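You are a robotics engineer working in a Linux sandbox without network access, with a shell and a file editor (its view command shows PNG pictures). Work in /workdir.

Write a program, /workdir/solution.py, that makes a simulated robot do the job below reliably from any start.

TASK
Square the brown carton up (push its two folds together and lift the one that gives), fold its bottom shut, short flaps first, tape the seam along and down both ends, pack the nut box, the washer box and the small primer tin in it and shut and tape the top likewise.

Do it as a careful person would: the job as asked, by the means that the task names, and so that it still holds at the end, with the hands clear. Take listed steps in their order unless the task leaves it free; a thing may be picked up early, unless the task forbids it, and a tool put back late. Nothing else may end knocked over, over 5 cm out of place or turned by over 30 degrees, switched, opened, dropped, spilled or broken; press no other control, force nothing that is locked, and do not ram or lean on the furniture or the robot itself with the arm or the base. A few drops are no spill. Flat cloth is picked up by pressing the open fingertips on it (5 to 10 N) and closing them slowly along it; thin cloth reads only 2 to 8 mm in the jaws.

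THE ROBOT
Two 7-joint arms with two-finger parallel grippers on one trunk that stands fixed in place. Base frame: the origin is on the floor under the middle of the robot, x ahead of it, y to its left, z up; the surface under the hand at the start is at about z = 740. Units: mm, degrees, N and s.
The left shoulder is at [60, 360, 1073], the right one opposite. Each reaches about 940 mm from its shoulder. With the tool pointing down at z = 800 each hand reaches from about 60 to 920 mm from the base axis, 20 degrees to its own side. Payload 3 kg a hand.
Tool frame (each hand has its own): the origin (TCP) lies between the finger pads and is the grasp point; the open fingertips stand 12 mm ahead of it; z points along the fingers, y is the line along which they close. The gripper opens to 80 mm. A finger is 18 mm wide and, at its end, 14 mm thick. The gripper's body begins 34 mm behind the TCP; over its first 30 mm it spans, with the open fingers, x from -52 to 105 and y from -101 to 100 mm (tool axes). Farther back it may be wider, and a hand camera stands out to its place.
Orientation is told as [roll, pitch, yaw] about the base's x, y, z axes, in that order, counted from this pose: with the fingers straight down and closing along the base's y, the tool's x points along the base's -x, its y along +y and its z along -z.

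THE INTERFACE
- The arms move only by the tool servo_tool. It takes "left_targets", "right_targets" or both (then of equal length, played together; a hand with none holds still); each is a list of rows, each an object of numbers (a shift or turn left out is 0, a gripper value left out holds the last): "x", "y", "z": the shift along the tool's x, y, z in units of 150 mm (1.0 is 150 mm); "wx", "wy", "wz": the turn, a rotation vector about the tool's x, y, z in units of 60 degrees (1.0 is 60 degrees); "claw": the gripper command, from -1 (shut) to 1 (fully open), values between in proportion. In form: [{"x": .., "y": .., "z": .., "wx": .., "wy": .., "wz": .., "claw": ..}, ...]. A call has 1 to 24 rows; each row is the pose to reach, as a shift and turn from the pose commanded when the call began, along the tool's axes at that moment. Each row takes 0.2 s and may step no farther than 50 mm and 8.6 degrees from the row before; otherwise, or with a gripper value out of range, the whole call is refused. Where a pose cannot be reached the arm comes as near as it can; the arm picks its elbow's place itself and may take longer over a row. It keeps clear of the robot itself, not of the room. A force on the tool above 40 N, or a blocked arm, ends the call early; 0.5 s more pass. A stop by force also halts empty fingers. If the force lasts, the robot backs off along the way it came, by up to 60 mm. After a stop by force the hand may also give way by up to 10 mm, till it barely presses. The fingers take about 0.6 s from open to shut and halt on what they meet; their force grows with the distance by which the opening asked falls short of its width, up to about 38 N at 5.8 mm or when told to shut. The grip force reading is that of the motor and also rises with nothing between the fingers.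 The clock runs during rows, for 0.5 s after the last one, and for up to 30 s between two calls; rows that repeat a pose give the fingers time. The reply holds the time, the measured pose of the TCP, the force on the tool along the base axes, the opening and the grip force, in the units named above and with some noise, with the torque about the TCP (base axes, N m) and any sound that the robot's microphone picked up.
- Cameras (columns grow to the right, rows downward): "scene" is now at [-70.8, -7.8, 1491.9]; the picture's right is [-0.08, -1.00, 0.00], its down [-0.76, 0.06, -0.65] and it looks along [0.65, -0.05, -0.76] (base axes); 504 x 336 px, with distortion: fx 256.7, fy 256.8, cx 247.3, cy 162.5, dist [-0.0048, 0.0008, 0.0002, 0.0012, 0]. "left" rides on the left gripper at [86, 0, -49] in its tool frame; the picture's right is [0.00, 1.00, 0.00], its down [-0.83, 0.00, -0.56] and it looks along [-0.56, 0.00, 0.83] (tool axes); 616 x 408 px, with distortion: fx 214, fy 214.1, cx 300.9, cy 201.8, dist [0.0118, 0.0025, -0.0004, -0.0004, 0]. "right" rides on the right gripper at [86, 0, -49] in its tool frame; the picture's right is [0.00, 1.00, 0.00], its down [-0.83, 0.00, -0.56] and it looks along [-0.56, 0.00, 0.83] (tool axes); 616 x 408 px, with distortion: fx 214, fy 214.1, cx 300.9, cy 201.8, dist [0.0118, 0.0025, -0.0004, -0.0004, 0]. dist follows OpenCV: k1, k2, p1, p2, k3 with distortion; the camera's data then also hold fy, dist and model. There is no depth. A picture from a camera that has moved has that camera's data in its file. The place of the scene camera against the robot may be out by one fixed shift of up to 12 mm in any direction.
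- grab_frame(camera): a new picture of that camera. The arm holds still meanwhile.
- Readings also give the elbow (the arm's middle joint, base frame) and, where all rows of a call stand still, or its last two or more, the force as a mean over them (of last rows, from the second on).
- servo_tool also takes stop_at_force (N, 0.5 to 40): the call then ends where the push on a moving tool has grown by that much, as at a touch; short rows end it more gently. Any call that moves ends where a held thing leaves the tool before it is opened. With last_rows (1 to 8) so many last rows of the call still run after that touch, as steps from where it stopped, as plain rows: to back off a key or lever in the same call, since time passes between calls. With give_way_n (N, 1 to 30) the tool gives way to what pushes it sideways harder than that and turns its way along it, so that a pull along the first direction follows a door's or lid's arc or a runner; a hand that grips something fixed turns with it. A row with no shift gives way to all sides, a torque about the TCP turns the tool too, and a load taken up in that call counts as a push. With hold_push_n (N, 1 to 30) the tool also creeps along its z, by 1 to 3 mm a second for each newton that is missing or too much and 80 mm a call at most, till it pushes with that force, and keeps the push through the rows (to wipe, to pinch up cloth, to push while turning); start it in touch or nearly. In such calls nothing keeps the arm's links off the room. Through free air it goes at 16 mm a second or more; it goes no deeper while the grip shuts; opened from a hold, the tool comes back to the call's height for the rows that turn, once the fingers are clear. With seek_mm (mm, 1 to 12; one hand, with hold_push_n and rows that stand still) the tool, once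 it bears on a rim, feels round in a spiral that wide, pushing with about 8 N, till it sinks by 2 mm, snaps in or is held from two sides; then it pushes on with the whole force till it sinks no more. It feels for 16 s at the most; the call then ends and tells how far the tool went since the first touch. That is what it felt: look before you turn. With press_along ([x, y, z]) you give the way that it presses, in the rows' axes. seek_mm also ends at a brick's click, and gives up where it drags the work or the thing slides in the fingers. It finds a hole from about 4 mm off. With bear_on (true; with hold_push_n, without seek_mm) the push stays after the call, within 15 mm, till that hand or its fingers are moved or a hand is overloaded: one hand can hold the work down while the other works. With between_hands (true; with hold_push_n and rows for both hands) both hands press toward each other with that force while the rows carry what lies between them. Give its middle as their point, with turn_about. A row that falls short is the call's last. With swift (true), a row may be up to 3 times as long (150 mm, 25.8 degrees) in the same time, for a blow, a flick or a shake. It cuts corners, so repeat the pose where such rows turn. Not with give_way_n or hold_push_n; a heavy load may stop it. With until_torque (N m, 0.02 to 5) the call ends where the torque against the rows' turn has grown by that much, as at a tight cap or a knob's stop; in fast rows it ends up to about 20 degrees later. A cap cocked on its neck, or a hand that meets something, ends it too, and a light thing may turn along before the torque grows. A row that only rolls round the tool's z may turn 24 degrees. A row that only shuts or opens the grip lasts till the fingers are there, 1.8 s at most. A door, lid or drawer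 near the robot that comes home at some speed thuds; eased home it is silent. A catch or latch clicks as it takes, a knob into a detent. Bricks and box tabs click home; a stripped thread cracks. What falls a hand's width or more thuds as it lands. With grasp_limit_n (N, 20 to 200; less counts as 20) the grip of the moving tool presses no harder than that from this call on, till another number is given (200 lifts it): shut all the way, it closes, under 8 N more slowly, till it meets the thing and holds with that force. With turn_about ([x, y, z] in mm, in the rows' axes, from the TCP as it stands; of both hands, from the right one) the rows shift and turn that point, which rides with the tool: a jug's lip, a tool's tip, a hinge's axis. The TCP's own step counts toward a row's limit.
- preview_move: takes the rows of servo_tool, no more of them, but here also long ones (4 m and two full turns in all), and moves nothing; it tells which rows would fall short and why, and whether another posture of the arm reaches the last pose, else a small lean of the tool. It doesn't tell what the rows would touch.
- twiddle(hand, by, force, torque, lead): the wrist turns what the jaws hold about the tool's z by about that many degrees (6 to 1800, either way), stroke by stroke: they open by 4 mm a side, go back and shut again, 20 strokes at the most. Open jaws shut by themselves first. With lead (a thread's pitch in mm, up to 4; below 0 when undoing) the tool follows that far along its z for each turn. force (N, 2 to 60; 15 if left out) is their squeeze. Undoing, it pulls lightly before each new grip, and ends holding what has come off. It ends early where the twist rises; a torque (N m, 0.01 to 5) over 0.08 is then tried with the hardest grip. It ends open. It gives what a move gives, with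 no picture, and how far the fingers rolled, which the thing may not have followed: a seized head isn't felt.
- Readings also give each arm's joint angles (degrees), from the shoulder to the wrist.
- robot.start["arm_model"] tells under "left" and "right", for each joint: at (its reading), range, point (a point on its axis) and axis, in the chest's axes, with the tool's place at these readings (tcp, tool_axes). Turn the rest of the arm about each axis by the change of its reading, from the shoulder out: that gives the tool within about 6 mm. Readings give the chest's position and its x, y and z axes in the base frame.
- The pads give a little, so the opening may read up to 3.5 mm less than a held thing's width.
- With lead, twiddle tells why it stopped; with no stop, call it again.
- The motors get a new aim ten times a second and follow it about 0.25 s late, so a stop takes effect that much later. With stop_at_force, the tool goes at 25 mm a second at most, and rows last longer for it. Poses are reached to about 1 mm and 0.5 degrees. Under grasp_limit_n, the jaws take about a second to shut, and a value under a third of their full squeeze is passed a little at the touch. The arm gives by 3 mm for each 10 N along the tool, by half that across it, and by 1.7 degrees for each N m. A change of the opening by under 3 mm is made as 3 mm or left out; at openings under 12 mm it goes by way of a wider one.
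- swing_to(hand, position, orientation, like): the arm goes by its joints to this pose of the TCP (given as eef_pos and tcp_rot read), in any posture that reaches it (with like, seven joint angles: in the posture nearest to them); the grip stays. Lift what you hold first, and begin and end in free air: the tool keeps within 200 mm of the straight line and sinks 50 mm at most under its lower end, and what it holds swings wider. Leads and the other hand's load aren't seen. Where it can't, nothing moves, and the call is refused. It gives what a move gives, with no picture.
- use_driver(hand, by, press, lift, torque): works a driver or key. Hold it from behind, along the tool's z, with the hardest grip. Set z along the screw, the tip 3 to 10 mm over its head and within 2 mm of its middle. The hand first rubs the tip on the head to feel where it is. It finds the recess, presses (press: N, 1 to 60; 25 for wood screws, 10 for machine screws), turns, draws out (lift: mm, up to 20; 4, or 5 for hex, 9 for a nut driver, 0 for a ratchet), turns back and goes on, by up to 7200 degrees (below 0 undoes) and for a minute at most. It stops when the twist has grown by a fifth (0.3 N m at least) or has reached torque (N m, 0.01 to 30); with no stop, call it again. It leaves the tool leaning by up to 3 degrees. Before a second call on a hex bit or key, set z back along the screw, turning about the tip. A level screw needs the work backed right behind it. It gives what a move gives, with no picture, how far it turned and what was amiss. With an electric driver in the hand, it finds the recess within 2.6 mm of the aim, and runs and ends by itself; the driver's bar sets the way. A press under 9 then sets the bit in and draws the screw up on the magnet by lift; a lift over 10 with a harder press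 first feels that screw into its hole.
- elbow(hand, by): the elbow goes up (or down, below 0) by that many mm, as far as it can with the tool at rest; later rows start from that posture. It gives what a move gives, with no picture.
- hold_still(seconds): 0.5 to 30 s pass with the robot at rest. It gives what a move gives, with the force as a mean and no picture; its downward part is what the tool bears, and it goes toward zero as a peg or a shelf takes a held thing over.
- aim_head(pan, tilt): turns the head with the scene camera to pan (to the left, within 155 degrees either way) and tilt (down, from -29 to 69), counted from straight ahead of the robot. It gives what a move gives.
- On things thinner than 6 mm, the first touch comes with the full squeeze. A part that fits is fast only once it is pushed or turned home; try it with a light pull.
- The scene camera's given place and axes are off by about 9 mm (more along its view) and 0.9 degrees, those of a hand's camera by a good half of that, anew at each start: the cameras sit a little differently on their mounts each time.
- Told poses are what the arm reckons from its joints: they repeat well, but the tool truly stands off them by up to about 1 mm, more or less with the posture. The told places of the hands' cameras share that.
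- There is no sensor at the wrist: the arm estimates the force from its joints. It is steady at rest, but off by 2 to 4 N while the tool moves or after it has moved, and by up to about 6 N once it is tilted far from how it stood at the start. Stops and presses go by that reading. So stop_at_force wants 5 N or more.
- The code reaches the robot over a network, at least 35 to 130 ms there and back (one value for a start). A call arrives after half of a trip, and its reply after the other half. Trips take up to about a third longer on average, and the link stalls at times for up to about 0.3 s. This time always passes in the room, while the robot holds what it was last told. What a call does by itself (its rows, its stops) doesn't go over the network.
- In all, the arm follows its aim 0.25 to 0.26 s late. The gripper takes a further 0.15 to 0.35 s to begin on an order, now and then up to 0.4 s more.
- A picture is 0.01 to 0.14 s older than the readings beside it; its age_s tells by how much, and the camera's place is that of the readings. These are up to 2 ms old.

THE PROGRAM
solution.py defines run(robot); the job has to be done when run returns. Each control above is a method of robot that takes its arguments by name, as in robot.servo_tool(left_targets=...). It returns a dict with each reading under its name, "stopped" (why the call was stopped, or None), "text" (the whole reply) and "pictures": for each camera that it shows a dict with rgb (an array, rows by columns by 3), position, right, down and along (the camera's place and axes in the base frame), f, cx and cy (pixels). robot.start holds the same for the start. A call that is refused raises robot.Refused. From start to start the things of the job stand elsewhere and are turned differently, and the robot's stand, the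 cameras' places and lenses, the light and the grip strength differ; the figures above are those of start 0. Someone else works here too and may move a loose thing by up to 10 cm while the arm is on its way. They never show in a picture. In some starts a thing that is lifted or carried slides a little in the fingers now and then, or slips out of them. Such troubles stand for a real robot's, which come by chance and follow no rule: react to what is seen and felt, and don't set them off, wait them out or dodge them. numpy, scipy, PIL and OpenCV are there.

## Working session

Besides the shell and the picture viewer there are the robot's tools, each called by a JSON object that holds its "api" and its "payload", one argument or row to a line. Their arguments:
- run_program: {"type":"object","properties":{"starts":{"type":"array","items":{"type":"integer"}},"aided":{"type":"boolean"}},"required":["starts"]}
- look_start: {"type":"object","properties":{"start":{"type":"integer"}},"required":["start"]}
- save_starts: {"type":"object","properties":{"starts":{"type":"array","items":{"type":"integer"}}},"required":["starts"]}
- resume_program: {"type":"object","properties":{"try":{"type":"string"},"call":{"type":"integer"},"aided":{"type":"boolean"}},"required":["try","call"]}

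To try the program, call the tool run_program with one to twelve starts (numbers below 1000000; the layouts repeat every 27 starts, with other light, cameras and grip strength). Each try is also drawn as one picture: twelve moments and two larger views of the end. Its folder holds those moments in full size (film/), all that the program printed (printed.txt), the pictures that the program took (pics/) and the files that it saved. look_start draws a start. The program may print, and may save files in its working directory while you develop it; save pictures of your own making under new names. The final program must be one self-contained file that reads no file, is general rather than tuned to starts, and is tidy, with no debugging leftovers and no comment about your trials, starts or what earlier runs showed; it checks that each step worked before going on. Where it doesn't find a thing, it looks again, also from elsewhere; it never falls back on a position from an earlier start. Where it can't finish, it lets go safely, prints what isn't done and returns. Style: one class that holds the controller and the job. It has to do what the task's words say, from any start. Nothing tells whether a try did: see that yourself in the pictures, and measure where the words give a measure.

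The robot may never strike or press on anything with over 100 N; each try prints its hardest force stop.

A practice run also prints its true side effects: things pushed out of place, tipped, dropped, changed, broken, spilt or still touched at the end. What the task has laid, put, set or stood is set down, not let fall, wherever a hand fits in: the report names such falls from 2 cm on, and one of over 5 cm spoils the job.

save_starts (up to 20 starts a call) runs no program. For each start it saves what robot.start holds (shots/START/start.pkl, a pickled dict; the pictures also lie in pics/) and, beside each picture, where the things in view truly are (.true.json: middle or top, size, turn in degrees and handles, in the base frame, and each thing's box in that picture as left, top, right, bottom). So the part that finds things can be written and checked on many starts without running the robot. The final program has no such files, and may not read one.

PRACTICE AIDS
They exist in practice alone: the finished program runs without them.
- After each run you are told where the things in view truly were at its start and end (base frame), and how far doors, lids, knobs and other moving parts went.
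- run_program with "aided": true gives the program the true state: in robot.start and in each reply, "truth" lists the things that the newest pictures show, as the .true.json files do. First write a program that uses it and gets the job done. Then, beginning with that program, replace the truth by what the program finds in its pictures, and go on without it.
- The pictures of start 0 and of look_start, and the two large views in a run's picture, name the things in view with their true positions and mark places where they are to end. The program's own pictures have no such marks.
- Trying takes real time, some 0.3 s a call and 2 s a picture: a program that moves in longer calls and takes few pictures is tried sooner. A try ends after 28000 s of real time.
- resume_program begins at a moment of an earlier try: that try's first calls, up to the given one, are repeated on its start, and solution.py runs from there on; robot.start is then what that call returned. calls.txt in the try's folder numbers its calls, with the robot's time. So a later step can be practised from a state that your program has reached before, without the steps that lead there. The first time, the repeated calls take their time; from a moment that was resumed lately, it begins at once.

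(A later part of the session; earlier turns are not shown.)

{"api": "run_program", "payload": {
  "starts": [33,39,41,46,48,49,51,52,53,56,58,72],
  "aided": true
}}

```text
start 33: the program ran to its end; ended at 792 s after 359 calls; force stops 0; side effects: none; picture: runs/081_start33/film.png
truly, at the start (base frame, mm): brown carton middle [597.0, -196.0, 742.0], turned -75.0 degrees; nut box middle [475.0, 95.0, 759.0], turned -86.0 degrees; brown carton inside top [554.0, -207.0, 828.0], turned -75.0 degrees; washer box middle [745.0, 122.0, 756.0], turned 1.0 degrees; small primer tin middle [546.0, 265.0, 760.0], turned 28.0 degrees; brown carton back bottom flap middle [550.0, -384.0, 752.0], turned to 0.0 degrees (shut 90.0, open 0.0); brown carton back wall middle [641.0, -360.0, 752.0], turned to 178.0 degrees (shut 90.0, open 0.0); brown carton front bottom flap middle [507.0, -220.0, 742.0], turned to 0.0 degrees (shut 90.0, open 0.0); brown carton left bottom flap middle [501.0, -185.0, 749.0], turned to 0.0 degrees (shut 90.0, open 0.0); brown carton left wall middle [588.0, -162.0, 749.0], turned to 2.0 degrees (shut 90.0, open 0.0); brown carton back top flap middle [732.0, -336.0, 752.0], turned to 0.0 degrees (shut 90.0, open 0.0); brown carton front top flap middle [688.0, -171.0, 742.0], turned to 0.0 degrees (shut 90.0, open 0.0); brown carton left top flap middle [675.0, -139.0, 749.0], turned to 0.0 degrees (shut 90.0, open 0.0); red tape gun middle [599.0, -646.0, 769.0], turned 1.0 degrees; carton leaflet middle [875.0, -157.0, 873.0], turned -73.0 degrees
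truly, at the end (base frame, mm): brown carton middle [573.0, -276.0, 792.0], turned -174.0 degrees; red tape gun middle [600.0, -647.0, 769.0], turned 0.0 degrees; brown carton front top flap middle [569.0, -233.0, 843.0], turned to 90.2 degrees (shut 90.0, open 0.0); brown carton right top flap middle [486.0, -197.0, 839.0], turned to 89.9 degrees (shut 90.0, open 0.0); brown carton right wall middle [443.0, -201.0, 792.0], turned to 89.8 degrees (shut 90.0, open 0.0); brown carton back top flap middle [560.0, -146.0, 843.0], turned to 90.2 degrees (shut 90.0, open 0.0)
truly, parts that move: brown carton back bottom flap turns from 90 (shut) to 0 (open) degrees: 0 at the start, -0.2 to 90.2 on the way, 90 at the end; brown carton back wall turns from 90 (shut) to 0 (open) degrees: 178 at the start, 48.1 to 178 on the way, 90.2 at the end; brown carton front bottom flap turns from 90 (shut) to 0 (open) degrees: 0 at the start, -0.2 to 90.2 on the way, 90 at the end; brown carton left bottom flap turns from 90 (shut) to 0 (open) degrees: 0 at the start, 0 to 119.1 on the way, 89.7 at the end; brown carton left wall turns from 90 (shut) to 0 (open) degrees: 2 at the start, 2 to 131.9 on the way, 89.8 at the end; brown carton back top flap turns from 90 (shut) to 0 (open) degrees: 0 at the start, -0.1 to 90.2 on the way, 90.2 at the end; brown carton front top flap turns from 90 (shut) to 0 (open) degrees: 0 at the start, -0.2 to 90.3 on the way, 90.2 at the end; brown carton left top flap turns from 90 (shut) to 0 (open) degrees: 0 at the start, 0 to 120.5 on the way, 89.9 at the end
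Trying to pack the nut box: the nut box is not in the fingers.
Trying to pack the small primer tin: the small primer tin slipped out of the fingers.
All done.

start 39: the program ran to its end; ended at 747 s after 330 calls; force stops 0; side effects: none; picture: runs/081_start39/film.png
truly, at the start (base frame, mm): brown carton middle [681.0, -214.0, 742.0], turned -137.0 degrees; nut box middle [540.0, 126.0, 759.0], turned -112.0 degrees; brown carton inside top [651.0, -181.0, 828.0], turned -137.0 degrees; washer box middle [722.0, 37.0, 756.0], turned -117.0 degrees; small primer tin middle [614.0, 237.0, 760.0], turned 70.0 degrees; brown carton back top flap middle [621.0, -398.0, 752.0], turned to 0.0 degrees (shut 90.0, open 0.0); brown carton back wall middle [557.0, -329.0, 752.0], turned to 178.0 degrees (shut 90.0, open 0.0); brown carton back bottom flap middle [493.0, -260.0, 752.0], turned to 0.0 degrees (shut 90.0, open 0.0); brown carton front top flap middle [745.0, -282.0, 742.0], turned to 0.0 degrees (shut 90.0, open 0.0); brown carton left top flap middle [768.0, -256.0, 749.0], turned to 0.0 degrees (shut 90.0, open 0.0); brown carton left wall middle [707.0, -190.0, 749.0], turned to 2.0 degrees (shut 90.0, open 0.0); brown carton left bottom flap middle [646.0, -124.0, 749.0], turned to 0.0 degrees (shut 90.0, open 0.0); red tape gun middle [674.0, -627.0, 769.0], turned -7.0 degrees; brown carton front bottom flap middle [617.0, -145.0, 742.0], turned to 0.0 degrees (shut 90.0, open 0.0); carton leaflet middle [967.0, -318.0, 873.0], turned -87.0 degrees
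truly, at the end (base frame, mm): brown carton middle [601.0, -249.0, 792.0], turned -177.0 degrees; red tape gun middle [672.0, -627.0, 769.0], turned -7.0 degrees; brown carton front top flap middle [599.0, -206.0, 843.0], turned to 90.2 degrees (shut 90.0, open 0.0); brown carton right top flap middle [518.0, -166.0, 839.0], turned to 90.0 degrees (shut 90.0, open 0.0); brown carton right wall middle [475.0, -168.0, 792.0], turned to 89.8 degrees (shut 90.0, open 0.0)
truly, parts that move: brown carton back top flap turns from 90 (shut) to 0 (open) degrees: 0 at the start, -0.3 to 90.3 on the way, 90.3 at the end; brown carton back wall turns from 90 (shut) to 0 (open) degrees: 178 at the start, 48.2 to 178 on the way, 90.2 at the end; brown carton back bottom flap turns from 90 (shut) to 0 (open) degrees: 0 at the start, 0 to 90.3 on the way, 90 at the end; brown carton front top flap turns from 90 (shut) to 0 (open) degrees: 0 at the start, -0.3 to 90.3 on the way, 90.2 at the end; brown carton left top flap turns from 90 (shut) to 0 (open) degrees: 0 at the start, 0 to 120.5 on the way, 90 at the end; brown carton left wall turns from 90 (shut) to 0 (open) degrees: 2 at the start, 2 to 131.8 on the way, 89.8 at the end; brown carton left bottom flap turns from 90 (shut) to 0 (open) degrees: 0 at the start, 0 to 120.3 on the way, 89.7 at the end; brown carton front bottom flap turns from 90 (shut) to 0 (open) degrees: 0 at the start, 0 to 90.3 on the way, 90 at the end
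All done.

start 41: the program ran to its end; ended at 763 s after 334 calls; force stops 0; side effects: none; picture: runs/081_start41/film.png
truly, at the start (base frame, mm): brown carton middle [564.0, -328.0, 742.0], turned -89.0 degrees; nut box middle [592.0, -44.0, 759.0], turned -27.0 degrees; brown carton inside top [519.0, -329.0, 828.0], turned -89.0 degrees; washer box middle [752.0, -22.0, 756.0], turned 132.0 degrees; small primer tin middle [658.0, 90.0, 760.0], turned 85.0 degrees; brown carton left bottom flap middle [473.0, -295.0, 749.0], turned to 0.0 degrees (shut 90.0, open 0.0); brown carton front bottom flap middle [470.0, -330.0, 742.0], turned to 0.0 degrees (shut 90.0, open 0.0); brown carton left wall middle [563.0, -293.0, 749.0], turned to 2.0 degrees (shut 90.0, open 0.0); brown carton back bottom flap middle [474.0, -500.0, 752.0], turned to 0.0 degrees (shut 90.0, open 0.0); brown carton back wall middle [568.0, -498.0, 752.0], turned to 178.0 degrees (shut 90.0, open 0.0); brown carton left top flap middle [653.0, -291.0, 749.0], turned to 0.0 degrees (shut 90.0, open 0.0); brown carton front top flap middle [658.0, -326.0, 742.0], turned to 0.0 degrees (shut 90.0, open 0.0); brown carton back top flap middle [662.0, -496.0, 752.0], turned to 0.0 degrees (shut 90.0, open 0.0)
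truly, at the end (base frame, mm): brown carton middle [568.0, -277.0, 792.0], turned -175.0 degrees; brown carton front top flap middle [565.0, -233.0, 843.0], turned to 90.2 degrees (shut 90.0, open 0.0); brown carton right top flap middle [482.0, -196.0, 839.0], turned to 90.0 degrees (shut 90.0, open 0.0); brown carton right wall middle [439.0, -200.0, 792.0], turned to 89.8 degrees (shut 90.0, open 0.0); brown carton back top flap middle [557.0, -147.0, 843.0], turned to 90.2 degrees (shut 90.0, open 0.0)
truly, parts that move: brown carton left bottom flap turns from 90 (shut) to 0 (open) degrees: 0 at the start, 0 to 119.3 on the way, 89.7 at the end; brown carton front bottom flap turns from 90 (shut) to 0 (open) degrees: 0 at the start, 0 to 90.3 on the way, 90 at the end; brown carton left wall turns from 90 (shut) to 0 (open) degrees: 2 at the start, 2 to 131.8 on the way, 89.8 at the end; brown carton back bottom flap turns from 90 (shut) to 0 (open) degrees: 0 at the start, 0 to 90.2 on the way, 90 at the end; brown carton back wall turns from 90 (shut) to 0 (open) degrees: 178 at the start, 48.2 to 178 on the way, 90.2 at the end; brown carton left top flap turns from 90 (shut) to 0 (open) degrees: 0 at the start, 0 to 120.6 on the way, 90 at the end; brown carton front top flap turns from 90 (shut) to 0 (open) degrees: 0 at the start, 0 to 90.3 on the way, 90.2 at the end; brown carton back top flap turns from 90 (shut) to 0 (open) degrees: 0 at the start, -0.4 to 90.2 on the way, 90.2 at the end
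All done.

start 46: the program ran to its end; ended at 791 s after 358 calls; force stops 0; side effects: none; picture: runs/081_start46/film.png
truly, at the start (base frame, mm): brown carton middle [657.0, -100.0, 742.0], turned -87.0 degrees; nut box middle [849.0, 208.0, 759.0], turned -55.0 degrees; brown carton inside top [612.0, -102.0, 828.0], turned -87.0 degrees; washer box middle [744.0, 196.0, 756.0], turned 83.0 degrees; small primer tin middle [648.0, 152.0, 760.0], turned -53.0 degrees; brown carton back wall middle [666.0, -269.0, 752.0], turned to 178.0 degrees (shut 90.0, open 0.0); brown carton back bottom flap middle [572.0, -274.0, 752.0], turned to 0.0 degrees (shut 90.0, open 0.0); brown carton back top flap middle [760.0, -264.0, 752.0], turned to 0.0 degrees (shut 90.0, open 0.0); brown carton left wall middle [655.0, -64.0, 749.0], turned to 2.0 degrees (shut 90.0, open 0.0); brown carton front bottom flap middle [563.0, -105.0, 742.0], turned to 0.0 degrees (shut 90.0, open 0.0); brown carton front top flap middle [751.0, -94.0, 742.0], turned to 0.0 degrees (shut 90.0, open 0.0); brown carton left bottom flap middle [565.0, -69.0, 749.0], turned to 0.0 degrees (shut 90.0, open 0.0); brown carton left top flap middle [745.0, -60.0, 749.0], turned to 0.0 degrees (shut 90.0, open 0.0)
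truly, at the end (base frame, mm): brown carton middle [657.0, -227.0, 792.0], turned 177.0 degrees; red tape gun middle [766.0, -585.0, 769.0], turned 23.0 degrees; brown carton front top flap middle [659.0, -184.0, 843.0], turned to 90.2 degrees (shut 90.0, open 0.0); brown carton right top flap middle [582.0, -136.0, 839.0], turned to 89.9 degrees (shut 90.0, open 0.0)
truly, parts that move: brown carton back wall turns from 90 (shut) to 0 (open) degrees: 178 at the start, 48.2 to 178 on the way, 90.2 at the end; brown carton back bottom flap turns from 90 (shut) to 0 (open) degrees: 0 at the start, -0.3 to 90.2 on the way, 90 at the end; brown carton back top flap turns from 90 (shut) to 0 (open) degrees: 0 at the start, -0.7 to 90.2 on the way, 90.2 at the end; brown carton left wall turns from 90 (shut) to 0 (open) degrees: 2 at the start, 2 to 131.8 on the way, 89.8 at the end; brown carton front bottom flap turns from 90 (shut) to 0 (open) degrees: 0 at the start, -0.3 to 90.3 on the way, 90 at the end; brown carton front top flap turns from 90 (shut) to 0 (open) degrees: 0 at the start, -0.3 to 90.3 on the way, 90.2 at the end; brown carton left bottom flap turns from 90 (shut) to 0 (open) degrees: 0 at the start, 0 to 119.8 on the way, 89.7 at the end; brown carton left top flap turns from 90 (shut) to 0 (open) degrees: 0 at the start, 0 to 120.5 on the way, 89.9 at the end
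Trying to pack the nut box: the nut box has moved in the fingers.
Trying to tape the top: the tape gun slipped out of the fingers.
All done.

start 48: the program ran to its end; ended at 771 s after 359 calls; force stops 0; side effects: none; picture: runs/081_start48/film.png
truly, at the start (base frame, mm): brown carton middle [555.0, -272.0, 742.0], turned -67.0 degrees; nut box middle [466.0, -22.0, 759.0], turned 99.0 degrees; brown carton inside top [514.0, -289.0, 828.0], turned -67.0 degrees; washer box middle [585.0, -65.0, 756.0], turned 167.0 degrees; small primer tin middle [576.0, 49.0, 760.0], turned 119.0 degrees; brown carton back bottom flap middle [534.0, -465.0, 752.0], turned to 0.0 degrees (shut 90.0, open 0.0); brown carton front bottom flap middle [468.0, -308.0, 742.0], turned to 0.0 degrees (shut 90.0, open 0.0); brown carton left bottom flap middle [458.0, -274.0, 749.0], turned to 0.0 degrees (shut 90.0, open 0.0); brown carton back wall middle [620.0, -429.0, 752.0], turned to 178.0 degrees (shut 90.0, open 0.0); brown carton left wall middle [541.0, -240.0, 749.0], turned to 2.0 degrees (shut 90.0, open 0.0); brown carton back top flap middle [707.0, -393.0, 752.0], turned to 0.0 degrees (shut 90.0, open 0.0); brown carton front top flap middle [642.0, -236.0, 742.0], turned to 0.0 degrees (shut 90.0, open 0.0); brown carton left top flap middle [624.0, -205.0, 749.0], turned to 0.0 degrees (shut 90.0, open 0.0)
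truly, at the end (base frame, mm): brown carton middle [596.0, -232.0, 792.0], turned -173.0 degrees; brown carton front top flap middle [591.0, -189.0, 843.0], turned to 90.2 degrees (shut 90.0, open 0.0); brown carton right top flap middle [507.0, -155.0, 839.0], turned to 90.0 degrees (shut 90.0, open 0.0); brown carton right wall middle [465.0, -160.0, 792.0], turned to 89.7 degrees (shut 90.0, open 0.0); red tape gun middle [699.0, -769.0, 769.0], turned 17.0 degrees
truly, parts that move: brown carton back bottom flap turns from 90 (shut) to 0 (open) degrees: 0 at the start, -0.1 to 90.3 on the way, 90 at the end; brown carton front bottom flap turns from 90 (shut) to 0 (open) degrees: 0 at the start, -0.1 to 90.3 on the way, 90 at the end; brown carton left bottom flap turns from 90 (shut) to 0 (open) degrees: 0 at the start, 0 to 119.6 on the way, 89.7 at the end; brown carton back wall turns from 90 (shut) to 0 (open) degrees: 178 at the start, 48.1 to 178 on the way, 90.3 at the end; brown carton left wall turns from 90 (shut) to 0 (open) degrees: 2 at the start, 2 to 131.9 on the way, 89.7 at the end; brown carton back top flap turns from 90 (shut) to 0 (open) degrees: 0 at the start, -0.3 to 90.3 on the way, 90.3 at the end; brown carton front top flap turns from 90 (shut) to 0 (open) degrees: 0 at the start, -0.4 to 90.3 on the way, 90.2 at the end; brown carton left top flap turns from 90 (shut) to 0 (open) degrees: 0 at the start, 0 to 120.6 on the way, 90 at the end
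Trying to bring the nut box within reach: no hand can get at the nut box.
All done.

start 49: the program ran to its end; ended at 743 s after 344 calls; force stops 0; side effects: none; picture: runs/081_start49/film.png
truly, at the start (base frame, mm): brown carton middle [740.0, -115.0, 742.0], turned -90.0 degrees; nut box middle [691.0, 84.0, 759.0], turned 156.0 degrees; brown carton inside top [695.0, -115.0, 828.0], turned -90.0 degrees; washer box middle [594.0, 77.0, 756.0], turned 99.0 degrees; small primer tin middle [591.0, 172.0, 760.0], turned -163.0 degrees; brown carton back bottom flap middle [646.0, -285.0, 752.0], turned to 0.0 degrees (shut 90.0, open 0.0); brown carton right bottom flap middle [650.0, -320.0, 745.0], turned to -0.0 degrees (shut 90.0, open 0.0); brown carton left bottom flap middle [650.0, -80.0, 749.0], turned to 0.0 degrees (shut 90.0, open 0.0); brown carton back wall middle [740.0, -285.0, 752.0], turned to 178.0 degrees (shut 90.0, open 0.0); brown carton front bottom flap middle [646.0, -115.0, 742.0], turned to 0.0 degrees (shut 90.0, open 0.0); brown carton left wall middle [740.0, -80.0, 749.0], turned to 2.0 degrees (shut 90.0, open 0.0); brown carton back top flap middle [834.0, -285.0, 752.0], turned to 0.0 degrees (shut 90.0, open 0.0)
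truly, at the end (base frame, mm): brown carton middle [654.0, -227.0, 792.0], turned 176.0 degrees; brown carton front top flap middle [657.0, -183.0, 843.0], turned to 90.2 degrees (shut 90.0, open 0.0); red tape gun middle [772.0, -574.0, 769.0], turned 10.0 degrees; brown carton right top flap middle [581.0, -135.0, 839.0], turned to 90.0 degrees (shut 90.0, open 0.0)
truly, parts that move: brown carton back bottom flap turns from 90 (shut) to 0 (open) degrees: 0 at the start, -0.1 to 90.2 on the way, 90 at the end; brown carton right bottom flap turns from 90 (shut) to 0 (open) degrees: -0 at the start, -0 to 119.3 on the way, 89.8 at the end; brown carton left bottom flap turns from 90 (shut) to 0 (open) degrees: 0 at the start, 0 to 119.2 on the way, 89.7 at the end; brown carton back wall turns from 90 (shut) to 0 (open) degrees: 178 at the start, 48.2 to 178 on the way, 90.1 at the end; brown carton front bottom flap turns from 90 (shut) to 0 (open) degrees: 0 at the start, -0.1 to 90.3 on the way, 90 at the end; brown carton left wall turns from 90 (shut) to 0 (open) degrees: 2 at the start, 2 to 131.8 on the way, 89.9 at the end; brown carton back top flap turns from 90 (shut) to 0 (open) degrees: 0 at the start, -0.1 to 90.3 on the way, 90.3 at the end; brown carton right wall turns from 90 (shut) to 0 (open) degrees: 2 at the start, 2 to 92 on the way, 89.9 at the end
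Trying to bring the nut box within reach: the nut box slipped out of the fingers.
All done.

start 51: the program ran to its end; ended at 706 s after 312 calls; force stops 0; side effects: none; picture: runs/081_start51/film.png
truly, at the start (base frame, mm): brown carton middle [625.0, -86.0, 742.0], turned -63.0 degrees; nut box middle [654.0, 140.0, 759.0], turned 94.0 degrees; brown carton inside top [585.0, -106.0, 828.0], turned -63.0 degrees; washer box middle [811.0, 282.0, 756.0], turned 6.0 degrees; small primer tin middle [758.0, 182.0, 760.0], turned 174.0 degrees; brown carton front bottom flap middle [541.0, -128.0, 742.0], turned to 0.0 degrees (shut 90.0, open 0.0); brown carton back bottom flap middle [617.0, -280.0, 752.0], turned to 0.0 degrees (shut 90.0, open 0.0); brown carton left bottom flap middle [529.0, -95.0, 749.0], turned to 0.0 degrees (shut 90.0, open 0.0); brown carton back wall middle [701.0, -238.0, 752.0], turned to 178.0 degrees (shut 90.0, open 0.0); brown carton left wall middle [609.0, -54.0, 749.0], turned to 2.0 degrees (shut 90.0, open 0.0); brown carton front top flap middle [709.0, -44.0, 742.0], turned to 0.0 degrees (shut 90.0, open 0.0); brown carton left top flap middle [689.0, -14.0, 749.0], turned to 0.0 degrees (shut 90.0, open 0.0); brown carton back top flap middle [785.0, -196.0, 752.0], turned to 0.0 degrees (shut 90.0, open 0.0)
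truly, at the end (base frame, mm): brown carton middle [630.0, -233.0, 792.0], turned 178.0 degrees; red tape gun middle [748.0, -521.0, 769.0], turned 0.0 degrees; brown carton front top flap middle [632.0, -190.0, 843.0], turned to 90.2 degrees (shut 90.0, open 0.0); brown carton right top flap middle [555.0, -143.0, 839.0], turned to 90.0 degrees (shut 90.0, open 0.0)
truly, parts that move: brown carton front bottom flap turns from 90 (shut) to 0 (open) degrees: 0 at the start, -0.2 to 90.3 on the way, 90 at the end; brown carton back bottom flap turns from 90 (shut) to 0 (open) degrees: 0 at the start, -0.2 to 90.3 on the way, 90 at the end; brown carton left bottom flap turns from 90 (shut) to 0 (open) degrees: 0 at the start, 0 to 118.9 on the way, 89.7 at the end; brown carton back wall turns from 90 (shut) to 0 (open) degrees: 178 at the start, 48.6 to 178 on the way, 90.2 at the end; brown carton left wall turns from 90 (shut) to 0 (open) degrees: 2 at the start, 2 to 131.4 on the way, 89.8 at the end; brown carton front top flap turns from 90 (shut) to 0 (open) degrees: 0 at the start, -0.3 to 90.3 on the way, 90.2 at the end; brown carton left top flap turns from 90 (shut) to 0 (open) degrees: 0 at the start, 0 to 118.3 on the way, 90 at the end; brown carton back top flap turns from 90 (shut) to 0 (open) degrees: 0 at the start, -0.2 to 90.3 on the way, 90.3 at the end
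All done.

start 52: the program ran to its end; ended at 735 s after 333 calls; force stops 0; side effects: none; picture: runs/081_start52/film.png
truly, at the start (base frame, mm): brown carton middle [671.0, -216.0, 742.0], turned -80.0 degrees; nut box middle [635.0, 41.0, 759.0], turned -109.0 degrees; brown carton inside top [627.0, -224.0, 828.0], turned -80.0 degrees; washer box middle [785.0, 82.0, 756.0], turned -4.0 degrees; small primer tin middle [701.0, 186.0, 760.0], turned -58.0 degrees; brown carton back bottom flap middle [608.0, -400.0, 752.0], turned to 0.0 degrees (shut 90.0, open 0.0); brown carton front bottom flap middle [579.0, -233.0, 742.0], turned to 0.0 degrees (shut 90.0, open 0.0); brown carton left bottom flap middle [576.0, -198.0, 749.0], turned to 0.0 degrees (shut 90.0, open 0.0); brown carton right bottom flap middle [618.0, -434.0, 745.0], turned to -0.0 degrees (shut 90.0, open 0.0); brown carton back wall middle [701.0, -384.0, 752.0], turned to 178.0 degrees (shut 90.0, open 0.0); brown carton left wall middle [665.0, -182.0, 749.0], turned to 2.0 degrees (shut 90.0, open 0.0); brown carton back top flap middle [793.0, -367.0, 752.0], turned to 0.0 degrees (shut 90.0, open 0.0); brown carton front top flap middle [763.0, -200.0, 742.0], turned to 0.0 degrees (shut 90.0, open 0.0); brown carton left top flap middle [753.0, -166.0, 749.0], turned to 0.0 degrees (shut 90.0, open 0.0)
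truly, at the end (base frame, mm): brown carton middle [652.0, -229.0, 792.0], turned 177.0 degrees; brown carton front top flap middle [655.0, -186.0, 843.0], turned to 90.2 degrees (shut 90.0, open 0.0); brown carton right top flap middle [578.0, -138.0, 839.0], turned to 90.0 degrees (shut 90.0, open 0.0)
truly, parts that move: brown carton back bottom flap turns from 90 (shut) to 0 (open) degrees: 0 at the start, -0.1 to 90.3 on the way, 90 at the end; brown carton front bottom flap turns from 90 (shut) to 0 (open) degrees: 0 at the start, -0.2 to 90.3 on the way, 90 at the end; brown carton left bottom flap turns from 90 (shut) to 0 (open) degrees: 0 at the start, 0 to 118.5 on the way, 89.7 at the end; brown carton right bottom flap turns from 90 (shut) to 0 (open) degrees: -0 at the start, -0 to 118.1 on the way, 89.9 at the end; brown carton back wall turns from 90 (shut) to 0 (open) degrees: 178 at the start, 48.1 to 178 on the way, 90.2 at the end; brown carton left wall turns from 90 (shut) to 0 (open) degrees: 2 at the start, 2 to 131.9 on the way, 89.8 at the end; brown carton back top flap turns from 90 (shut) to 0 (open) degrees: 0 at the start, -0.1 to 90.3 on the way, 90.3 at the end; brown carton front top flap turns from 90 (shut) to 0 (open) degrees: 0 at the start, 0 to 90.3 on the way, 90.2 at the end
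All done.

start 53: the program ran to its end; ended at 783 s after 345 calls; force stops 0; side effects: none; picture: runs/081_start53/film.png
truly, at the start (base frame, mm): brown carton middle [624.0, -239.0, 742.0], turned -108.0 degrees; nut box middle [594.0, 92.0, 759.0], turned 67.0 degrees; brown carton inside top [581.0, -225.0, 828.0], turned -108.0 degrees; washer box middle [849.0, -66.0, 756.0], turned 1.0 degrees; small primer tin middle [648.0, -56.0, 760.0], turned 69.0 degrees; brown carton back bottom flap middle [482.0, -371.0, 752.0], turned to 0.0 degrees (shut 90.0, open 0.0); brown carton back wall middle [571.0, -401.0, 752.0], turned to 178.0 degrees (shut 90.0, open 0.0); brown carton back top flap middle [660.0, -430.0, 752.0], turned to 0.0 degrees (shut 90.0, open 0.0); brown carton front bottom flap middle [535.0, -210.0, 742.0], turned to 0.0 degrees (shut 90.0, open 0.0); brown carton left bottom flap middle [549.0, -178.0, 749.0], turned to 0.0 degrees (shut 90.0, open 0.0); brown carton left wall middle [635.0, -206.0, 749.0], turned to 2.0 degrees (shut 90.0, open 0.0); brown carton front top flap middle [713.0, -269.0, 742.0], turned to 0.0 degrees (shut 90.0, open 0.0); brown carton left top flap middle [720.0, -234.0, 749.0], turned to 0.0 degrees (shut 90.0, open 0.0); red tape gun middle [641.0, -684.0, 769.0], turned 3.0 degrees
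truly, at the end (base frame, mm): brown carton middle [618.0, -240.0, 792.0], turned -179.0 degrees; red tape gun middle [638.0, -683.0, 769.0], turned 3.0 degrees; brown carton front top flap middle [617.0, -196.0, 843.0], turned to 90.2 degrees (shut 90.0, open 0.0); brown carton right top flap middle [538.0, -154.0, 839.0], turned to 90.0 degrees (shut 90.0, open 0.0); brown carton right wall middle [495.0, -155.0, 792.0], turned to 89.8 degrees (shut 90.0, open 0.0)
truly, parts that move: brown carton back bottom flap turns from 90 (shut) to 0 (open) degrees: 0 at the start, -0.2 to 90.3 on the way, 90 at the end; brown carton back wall turns from 90 (shut) to 0 (open) degrees: 178 at the start, 47.7 to 178 on the way, 90.2 at the end; brown carton back top flap turns from 90 (shut) to 0 (open) degrees: 0 at the start, 0 to 90.3 on the way, 90.3 at the end; brown carton front bottom flap turns from 90 (shut) to 0 (open) degrees: 0 at the start, -0.1 to 90.3 on the way, 90 at the end; brown carton left bottom flap turns from 90 (shut) to 0 (open) degrees: 0 at the start, 0 to 117.6 on the way, 89.7 at the end; brown carton left wall turns from 90 (shut) to 0 (open) degrees: 2 at the start, 2 to 132.3 on the way, 89.8 at the end; brown carton front top flap turns from 90 (shut) to 0 (open) degrees: 0 at the start, -0.3 to 90.3 on the way, 90.2 at the end; brown carton left top flap turns from 90 (shut) to 0 (open) degrees: 0 at the start, 0 to 121.3 on the way, 90 at the end
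All done.

start 56: the program ran to its end; ended at 728 s after 338 calls; force stops 0; side effects: none; picture: runs/081_start56/film.png
truly, at the start (base frame, mm): brown carton middle [690.0, -265.0, 742.0], turned -90.0 degrees; nut box middle [582.0, 5.0, 759.0], turned 82.0 degrees; brown carton inside top [645.0, -265.0, 828.0], turned -90.0 degrees; washer box middle [792.0, 94.0, 756.0], turned 147.0 degrees; small primer tin middle [742.0, 3.0, 760.0], turned -155.0 degrees; brown carton back bottom flap middle [596.0, -435.0, 752.0], turned to 0.0 degrees (shut 90.0, open 0.0); brown carton back wall middle [690.0, -435.0, 752.0], turned to 178.0 degrees (shut 90.0, open 0.0); brown carton front bottom flap middle [596.0, -265.0, 742.0], turned to 0.0 degrees (shut 90.0, open 0.0); brown carton left bottom flap middle [600.0, -230.0, 749.0], turned to 0.0 degrees (shut 90.0, open 0.0); brown carton back top flap middle [784.0, -435.0, 752.0], turned to 0.0 degrees (shut 90.0, open 0.0); brown carton left wall middle [690.0, -230.0, 749.0], turned to 2.0 degrees (shut 90.0, open 0.0); brown carton front top flap middle [784.0, -265.0, 742.0], turned to 0.0 degrees (shut 90.0, open 0.0)
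truly, at the end (base frame, mm): brown carton middle [638.0, -235.0, 792.0], turned 177.0 degrees; brown carton front top flap middle [640.0, -192.0, 843.0], turned to 90.2 degrees (shut 90.0, open 0.0); brown carton right top flap middle [564.0, -144.0, 839.0], turned to 90.0 degrees (shut 90.0, open 0.0); red tape gun middle [727.0, -726.0, 769.0], turned 9.0 degrees
truly, parts that move: brown carton back bottom flap turns from 90 (shut) to 0 (open) degrees: 0 at the start, -0.1 to 90.3 on the way, 90 at the end; brown carton back wall turns from 90 (shut) to 0 (open) degrees: 178 at the start, 48.8 to 178 on the way, 90.2 at the end; brown carton front bottom flap turns from 90 (shut) to 0 (open) degrees: 0 at the start, -0.1 to 90.3 on the way, 90 at the end; brown carton left bottom flap turns from 90 (shut) to 0 (open) degrees: 0 at the start, 0 to 118.6 on the way, 89.7 at the end; brown carton back top flap turns from 90 (shut) to 0 (open) degrees: 0 at the start, -0.2 to 90.3 on the way, 90.3 at the end; brown carton left wall turns from 90 (shut) to 0 (open) degrees: 2 at the start, 2 to 131.2 on the way, 89.8 at the end; brown carton front top flap turns from 90 (shut) to 0 (open) degrees: 0 at the start, -0.2 to 90.3 on the way, 90.2 at the end; brown carton right bottom flap turns from 90 (shut) to 0 (open) degrees: -0 at the start, -0 to 118.8 on the way, 89.9 at the end
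All done.

start 58: the program ran to its end; ended at 871 s after 399 calls; force stops 0; side effects: none; picture: runs/081_start58/film.png
truly, at the start (base frame, mm): brown carton middle [683.0, -238.0, 742.0], turned -110.0 degrees; nut box middle [674.0, 161.0, 759.0], turned 58.0 degrees; brown carton inside top [641.0, -223.0, 828.0], turned -110.0 degrees; washer box middle [746.0, -24.0, 756.0], turned 54.0 degrees; small primer tin middle [598.0, 10.0, 760.0], turned 60.0 degrees; brown carton back bottom flap middle [537.0, -366.0, 752.0], turned to 0.0 degrees (shut 90.0, open 0.0); brown carton front bottom flap middle [595.0, -206.0, 742.0], turned to 0.0 degrees (shut 90.0, open 0.0); brown carton left bottom flap middle [610.0, -175.0, 749.0], turned to 0.0 degrees (shut 90.0, open 0.0); brown carton back wall middle [625.0, -398.0, 752.0], turned to 178.0 degrees (shut 90.0, open 0.0); brown carton left wall middle [695.0, -205.0, 749.0], turned to 2.0 degrees (shut 90.0, open 0.0); brown carton back top flap middle [713.0, -430.0, 752.0], turned to 0.0 degrees (shut 90.0, open 0.0); brown carton front top flap middle [771.0, -271.0, 742.0], turned to 0.0 degrees (shut 90.0, open 0.0); brown carton left top flap middle [779.0, -236.0, 749.0], turned to 0.0 degrees (shut 90.0, open 0.0)
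truly, at the end (base frame, mm): brown carton middle [631.0, -235.0, 792.0], turned 177.0 degrees; brown carton front top flap middle [634.0, -192.0, 843.0], turned to 90.2 degrees (shut 90.0, open 0.0); red tape gun middle [728.0, -696.0, 769.0], turned 14.0 degrees; brown carton right top flap middle [557.0, -144.0, 839.0], turned to 90.0 degrees (shut 90.0, open 0.0)
truly, parts that move: brown carton back bottom flap turns from 90 (shut) to 0 (open) degrees: 0 at the start, -0.1 to 90.3 on the way, 90 at the end; brown carton front bottom flap turns from 90 (shut) to 0 (open) degrees: 0 at the start, -0.1 to 90.3 on the way, 90 at the end; brown carton left bottom flap turns from 90 (shut) to 0 (open) degrees: 0 at the start, 0 to 119.7 on the way, 89.7 at the end; brown carton back wall turns from 90 (shut) to 0 (open) degrees: 178 at the start, 48.9 to 178 on the way, 90.2 at the end; brown carton left wall turns from 90 (shut) to 0 (open) degrees: 2 at the start, 2 to 131.1 on the way, 89.8 at the end; brown carton back top flap turns from 90 (shut) to 0 (open) degrees: 0 at the start, 0 to 90.2 on the way, 90.2 at the end; brown carton front top flap turns from 90 (shut) to 0 (open) degrees: 0 at the start, -0.1 to 90.3 on the way, 90.2 at the end; brown carton left top flap turns from 90 (shut) to 0 (open) degrees: 0 at the start, 0 to 119.4 on the way, 90 at the end
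Trying to bring the washer box within reach: the washer box is not in the fingers.
Trying to bring the washer box within reach: no hand can get at the washer box.
Trying to bring the washer box within reach: the washer box slipped out of the fingers.
Trying to bring the washer box within reach: the washer box is not to be found.
All done.

start 72: the program ran to its end; ended at 718 s after 336 calls; force stops 0; side effects: none; picture: runs/081_start72/film.png
truly, at the start (base frame, mm): brown carton middle [723.0, -151.0, 742.0], turned -111.0 degrees; nut box middle [601.0, 41.0, 759.0], turned -149.0 degrees; brown carton inside top [681.0, -135.0, 828.0], turned -111.0 degrees; washer box middle [777.0, 64.0, 756.0], turned 98.0 degrees; small primer tin middle [552.0, 155.0, 760.0], turned 127.0 degrees; brown carton back bottom flap middle [574.0, -276.0, 752.0], turned to 0.0 degrees (shut 90.0, open 0.0); brown carton right bottom flap middle [565.0, -310.0, 745.0], turned to -0.0 degrees (shut 90.0, open 0.0); brown carton back wall middle [662.0, -310.0, 752.0], turned to 178.0 degrees (shut 90.0, open 0.0); brown carton front bottom flap middle [635.0, -117.0, 742.0], turned to 0.0 degrees (shut 90.0, open 0.0); brown carton left bottom flap middle [652.0, -86.0, 749.0], turned to 0.0 degrees (shut 90.0, open 0.0); brown carton back top flap middle [749.0, -344.0, 752.0], turned to 0.0 degrees (shut 90.0, open 0.0); brown carton left wall middle [736.0, -119.0, 749.0], turned to 2.0 degrees (shut 90.0, open 0.0); brown carton front top flap middle [810.0, -185.0, 742.0], turned to 0.0 degrees (shut 90.0, open 0.0); brown carton left top flap middle [820.0, -151.0, 749.0], turned to 0.0 degrees (shut 90.0, open 0.0)
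truly, at the end (base frame, mm): brown carton middle [616.0, -240.0, 792.0], turned -179.0 degrees; brown carton front top flap middle [616.0, -197.0, 843.0], turned to 90.2 degrees (shut 90.0, open 0.0); brown carton right top flap middle [536.0, -154.0, 839.0], turned to 90.0 degrees (shut 90.0, open 0.0); red tape gun middle [796.0, -586.0, 769.0], turned -10.0 degrees; brown carton right wall middle [493.0, -155.0, 792.0], turned to 89.9 degrees (shut 90.0, open 0.0)
truly, parts that move: brown carton back bottom flap turns from 90 (shut) to 0 (open) degrees: 0 at the start, -0.1 to 90.3 on the way, 90 at the end; brown carton right bottom flap turns from 90 (shut) to 0 (open) degrees: -0 at the start, -0 to 119.4 on the way, 89.9 at the end; brown carton back wall turns from 90 (shut) to 0 (open) degrees: 178 at the start, 48.3 to 178 on the way, 90.1 at the end; brown carton front bottom flap turns from 90 (shut) to 0 (open) degrees: 0 at the start, -0.1 to 90.3 on the way, 90 at the end; brown carton left bottom flap turns from 90 (shut) to 0 (open) degrees: 0 at the start, 0 to 119.6 on the way, 89.7 at the end; brown carton back top flap turns from 90 (shut) to 0 (open) degrees: 0 at the start, -0.3 to 90.3 on the way, 90.3 at the end; brown carton left wall turns from 90 (shut) to 0 (open) degrees: 2 at the start, 2 to 131.7 on the way, 89.9 at the end; brown carton front top flap turns from 90 (shut) to 0 (open) degrees: 0 at the start, 0 to 90.3 on the way, 90.2 at the end
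All done.
```

```bash
cd /workdir; python3 dev/odd.py 081_ 125 2>&1 | grep -v "^grip" | grep -v "measure small primer tin True m1.00\|lower<\|share.* 0.0$\|RECOVER" | cut -c1-125
```

```text
== 081_start33
190 MOVED nut box [475.0, 95.0, 759.0] [441.0, 15.0, 759.0] -83.0 0
242 542s travel<pack L[547 222 823] F[-0.4 2.2 -0.8] o47 g0 !! stopped in row 5 (left hand): the held thing left the tool; th
== 081_start39
== 081_start41
13 carton True e0.25 e0.25 n2091 [567.8 -327.3 -88.5 2 0 0 0 0 ] drift [-0.2 -1.3 0.5] err [3.8 0.7 0.5 -0.] 3s
13 measure tape gun True m1.00 e0.31 [740.1 -752 3 ] err [4.1 0 -0 ] tilt 0
121 measure tape gun True m0.83 e0.34 [739.7 -751.7 2.8] err [3.7 0.3 -0.2] tilt 0
167 measure tape gun True m0.72 e0.33 [741.7 -753 2.7] err [3.7 1 -0.3] tilt 0
282 measure tape gun True m1.00 e0.37 [741.6 -752.5 3 ] err [3.6 1.5 0 ] tilt 0
287 measure tape gun True m0.83 e0.33 [741.5 -752.4 2.6] err [3.5 1.6 -0.4] tilt 0
330 measure tape gun True m0.71 e0.32 [746.7 -753.7 2.1] err [7.7 1.3 0.1] tilt 0
== 081_start46
153 tape 27 [17 15 14 14 14 15 15 15 14 14 14 14 13 13 12 12 13 14 14 10 8 10 9 13 14 14 12]
184 hold nut box e0.40 n125 [-3.2 -0.6 7 8.7]
207 hold nut box e0.40 n126 [-1.9 -0 3.2 3.8]
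297 663s travel<tape_far_end R[746 -612 847] F[-1.4 -1.2 -1.2] o0 g17 !! stopped in row 4 (right hand): the held thing left t
== 081_start48
17 MOVED nut box [466.0, -22.0, 759.0] [514.0, 57.0, 759.0] 99.0 0
== 081_start49
20 60s pick<bring_near L[691 84 801] F[-1.4 0.3 -2.3] o19 g0 !! stopped in row 4 (left hand): the held thing left the tool; t
244 hold small primer tin e0.19 n105 [0.1 0 -2 0.4]
343 tape 27 [18 16 16 15 15 15 16 16 16 14 14 14 14 14 12 12 11 12 12 9 8 9 9 16 16 17 16]
== 081_start51
27 confirm e0.14 n513 [-3.1 -0.5 -0.1] err [-3.1 -1.2 -0.1 -0 ]
139 carton True e0.16 e0.16 n790 [643.6 -167.6 0.1 89.9 90.9 93.1 101.4 90.2] drift [1.6 -1.3 0.5] err [0.6 -1.6 0.1 -0.1 0.7
211 hold small primer tin e0.21 n100 [-1 -0 -0.6 0.1]
== 081_start52
59 confirm e0.12 n523 [-3.3 -0 0.5] err [-1.8 -1.2 0.5 -0.1]
168 measure tape gun True m0.66 e0.24 [852.5 -586.8 7.8] err [5.5 1.2 -0.2] tilt 0
== 081_start53
== 081_start56
== 081_start58
24 MOVED washer box [746.0, -24.0, 756.0] [802.0, -84.0, 756.0] 50.0 0
42 104s travel<put_down R[737 -43 796] F[3.2 -1.9 2.3] o35 g1 !! stopped in row 11 (right hand): the held thing left the tool
45 measure washer box False m0.29 e0.20 [760.1 -43.8 90.4] err [0.1 0.2 11.4] tilt 0
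47 measure washer box False m0.48 e0.07 [730.3 -9.4 75 ] err [-29.7 34.6 -4 ] tilt 0
49 measure washer box False m0.00 e0.00 [200 -950 170.] err [-20 -6 -89.] tilt 0
51 measure washer box False m0.46 e0.09 [723.8 -31.1 73.4] err [-36.2 12.9 -5.6] tilt 0
53 measure washer box False m0.00 e0.00 [200 -950 170.] err [-20 -6 -89.] tilt 0
56 measure washer box False m0.00 e0.08 [758.3 -4 101.7] err [-1.7 40 22.7] tilt 0
58 measure washer box True m0.41 e0.25 [763.5 -45 87.1] err [3.5 -1 8.1] tilt 0
== 081_start72
56 confirm e0.14 n516 [0.6 -0.5 0.3] err [2.4 -0.4 -0.2 0.4]
171 carton True e0.16 e0.16 n805 [602.3 -185.2 8.5 90.4 81.4 90.2 90.2 92.8] drift [1.9 -0.8 0.1] err [0.8 -1.7 -0.5 0.5 -8.8
235 hold small primer tin e0.21 n103 [0.5 0 -0.5 -0.1]
335 carton True e0.17 e0.16 n638 [615.7 -155.3 0.4 91.1 82.5 84.4 82.5 68.1] drift [0.9 -2.1 -0.1] err [1.2 -2.3 -0.6 1.1 -7.
```

```bash
cd /workdir && awk '$1>=26 && $1<=76' runs/081_start58/log.txt | sed 's/ q\[[^]]*\]//; s/  */ /g' | grep -v "locate\|inspect\|False" | cut -c1-120; python3 - <<'E'
import cv2,numpy as np,glob
fs=[glob.glob(f'/workdir/runs/081_start58/v{n:03d}?.png')[0] for n in (45,47,51,56,58)]+['/workdir/runs/081_start41/v330r.png']
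ims=[cv2.imread(f)[::-1,::-1] for f in fs]
cv2.imwrite('/tmp/a.png',np.vstack([np.hstack(ims[:3]),np.hstack(ims[3:])]))
E
```

```text
26 73s travel<park R[ 520 -500 1070] F[-0.5 0.5 0.8] o80 g0 
27 76s travel<pick L[746 -23 835] F[-0.8 0.4 -0.4] o80 g0 
28 ## measure washer box True m0.85 e0.26 [802.5 -84.5 49.8] err [ 0.5 -0.5 -0.2] tilt 0
28 ## RECOVER
29 78s let_go<recover L[740 -20 900] F[ 0. -0.1 -1.8] o80 g0 
30 80s let_go<recover R[ 520 -500 1134] F[-0.3 0.8 -0.2] o80 g0 
33 ## carton True e0.25 e0.25 n689 [ 683.8 -238.8 -110.1 2.3 0. 0. 0. 0. ] drift [ 0.8 -0.2 0. ] err [ 0.8 -0.8 -0.1 0.3
34 86s travel<park L[ 520 298 1072] F[ 0.6 1. -0.9] o80 g0 
35 91s travel<pick R[ 748 -219 875] F[ 2.6 -1.1 1.7] o80 g0 
36 94s travel<pick R[792 -96 834] F[ 3.1 -2.4 1.9] o80 g0 
37 ## measure washer box True m0.99 e0.34 [802. -83.8 50. ] err [-0. 0.2 0. ] tilt 0
38 96s pick<bring_near R[791 -96 794] F[ 2.3 -2.2 3. ] o72 g0 
39 98s pick<bring_near R[791 -95 764] F[ 2.4 -2.1 2.7] o72 g0 
40 100s grip<pick R[791 -95 764] F[ 2.1 -2.3 2.2] o47 g25 
41 101s pick<bring_near R[791 -95 794] F[ 2. -1.1 1.3] o47 g25 
42 104s travel<put_down R[737 -43 796] F[ 3.2 -1.9 2.3] o35 g1 !! stopped in row 11 (right hand): the held thing left th
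42 ## RECOVER
43 105s let_go<recover L[ 519 297 1137] F[ 0.1 -0.1 -0.6] o80 g0 
44 107s let_go<recover R[734 -61 858] F[ 1. -2.2 1.8] o0 g0 
53 ## RECOVER
54 124s let_go<recover L[ 619 398 1055] F[ 0. 0.5 -1.1] o80 g0 
55 126s let_go<recover R[732 -80 918] F[ 2.4 -1.9 1.4] o0 g0 
58 ## measure washer box True m0.41 e0.25 [763.5 -45. 87.1] err [ 3.5 -1. 8.1] tilt 0
62 ## carton True e0.25 e0.25 n689 [ 683.4 -238.6 -110.2 2.2 0. 0. 0. 0. ] drift [-0.4 0.2 -0. ] err [ 0.4 -0.6 -0.2 0.2
63 139s travel<park R[ 519 -500 1070] F[-0.6 0.8 1.1] o80 g0 
64 144s travel<pick L[738 -65 865] F[-0.2 0.4 -1.2] o80 g0 
65 146s travel<pick L[764 -35 836] F[ 1.1 -0.1 -1.1] o80 g0 
66 ## measure washer box True m0.99 e0.30 [759.7 -45.6 79. ] err [-0.3 -1.6 0. ] tilt 0
67 151s travel<pick L[761 -43 835] F[ 0.1 0.7 -0.7] o80 g0 
68 153s travel<pick L[760 -45 835] F[-0.9 0. 0.5] o80 g0 
69 ## measure washer box True m0.97 e0.32 [760.2 -44.8 78.9] err [ 0.2 -0.8 -0.1] tilt 0
70 155s pick<bring_near L[760 -44 796] F[ 0.8 0.9 -0.6] o73 g0 
71 157s pick<bring_near L[760 -44 766] F[-0.6 0.6 -1.5] o73 g0 
72 160s grip<pick L[760 -44 766] F[-0.5 0.6 -1.3] o50 g22 
73 161s pick<bring_near L[760 -44 795] F[ 0.3 0.9 -3.8] o50 g23 
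74 166s travel<put_down L[734 218 838] F[ 0. -0.2 -2.9] o50 g23 
75 168s travel<put_down L[727 306 807] F[ 0. 0.1 -2. ] o50 g22 
76 169s lower<put_down L[726 304 782] F[-1.5 0.5 -2.3] o50 g22 
```

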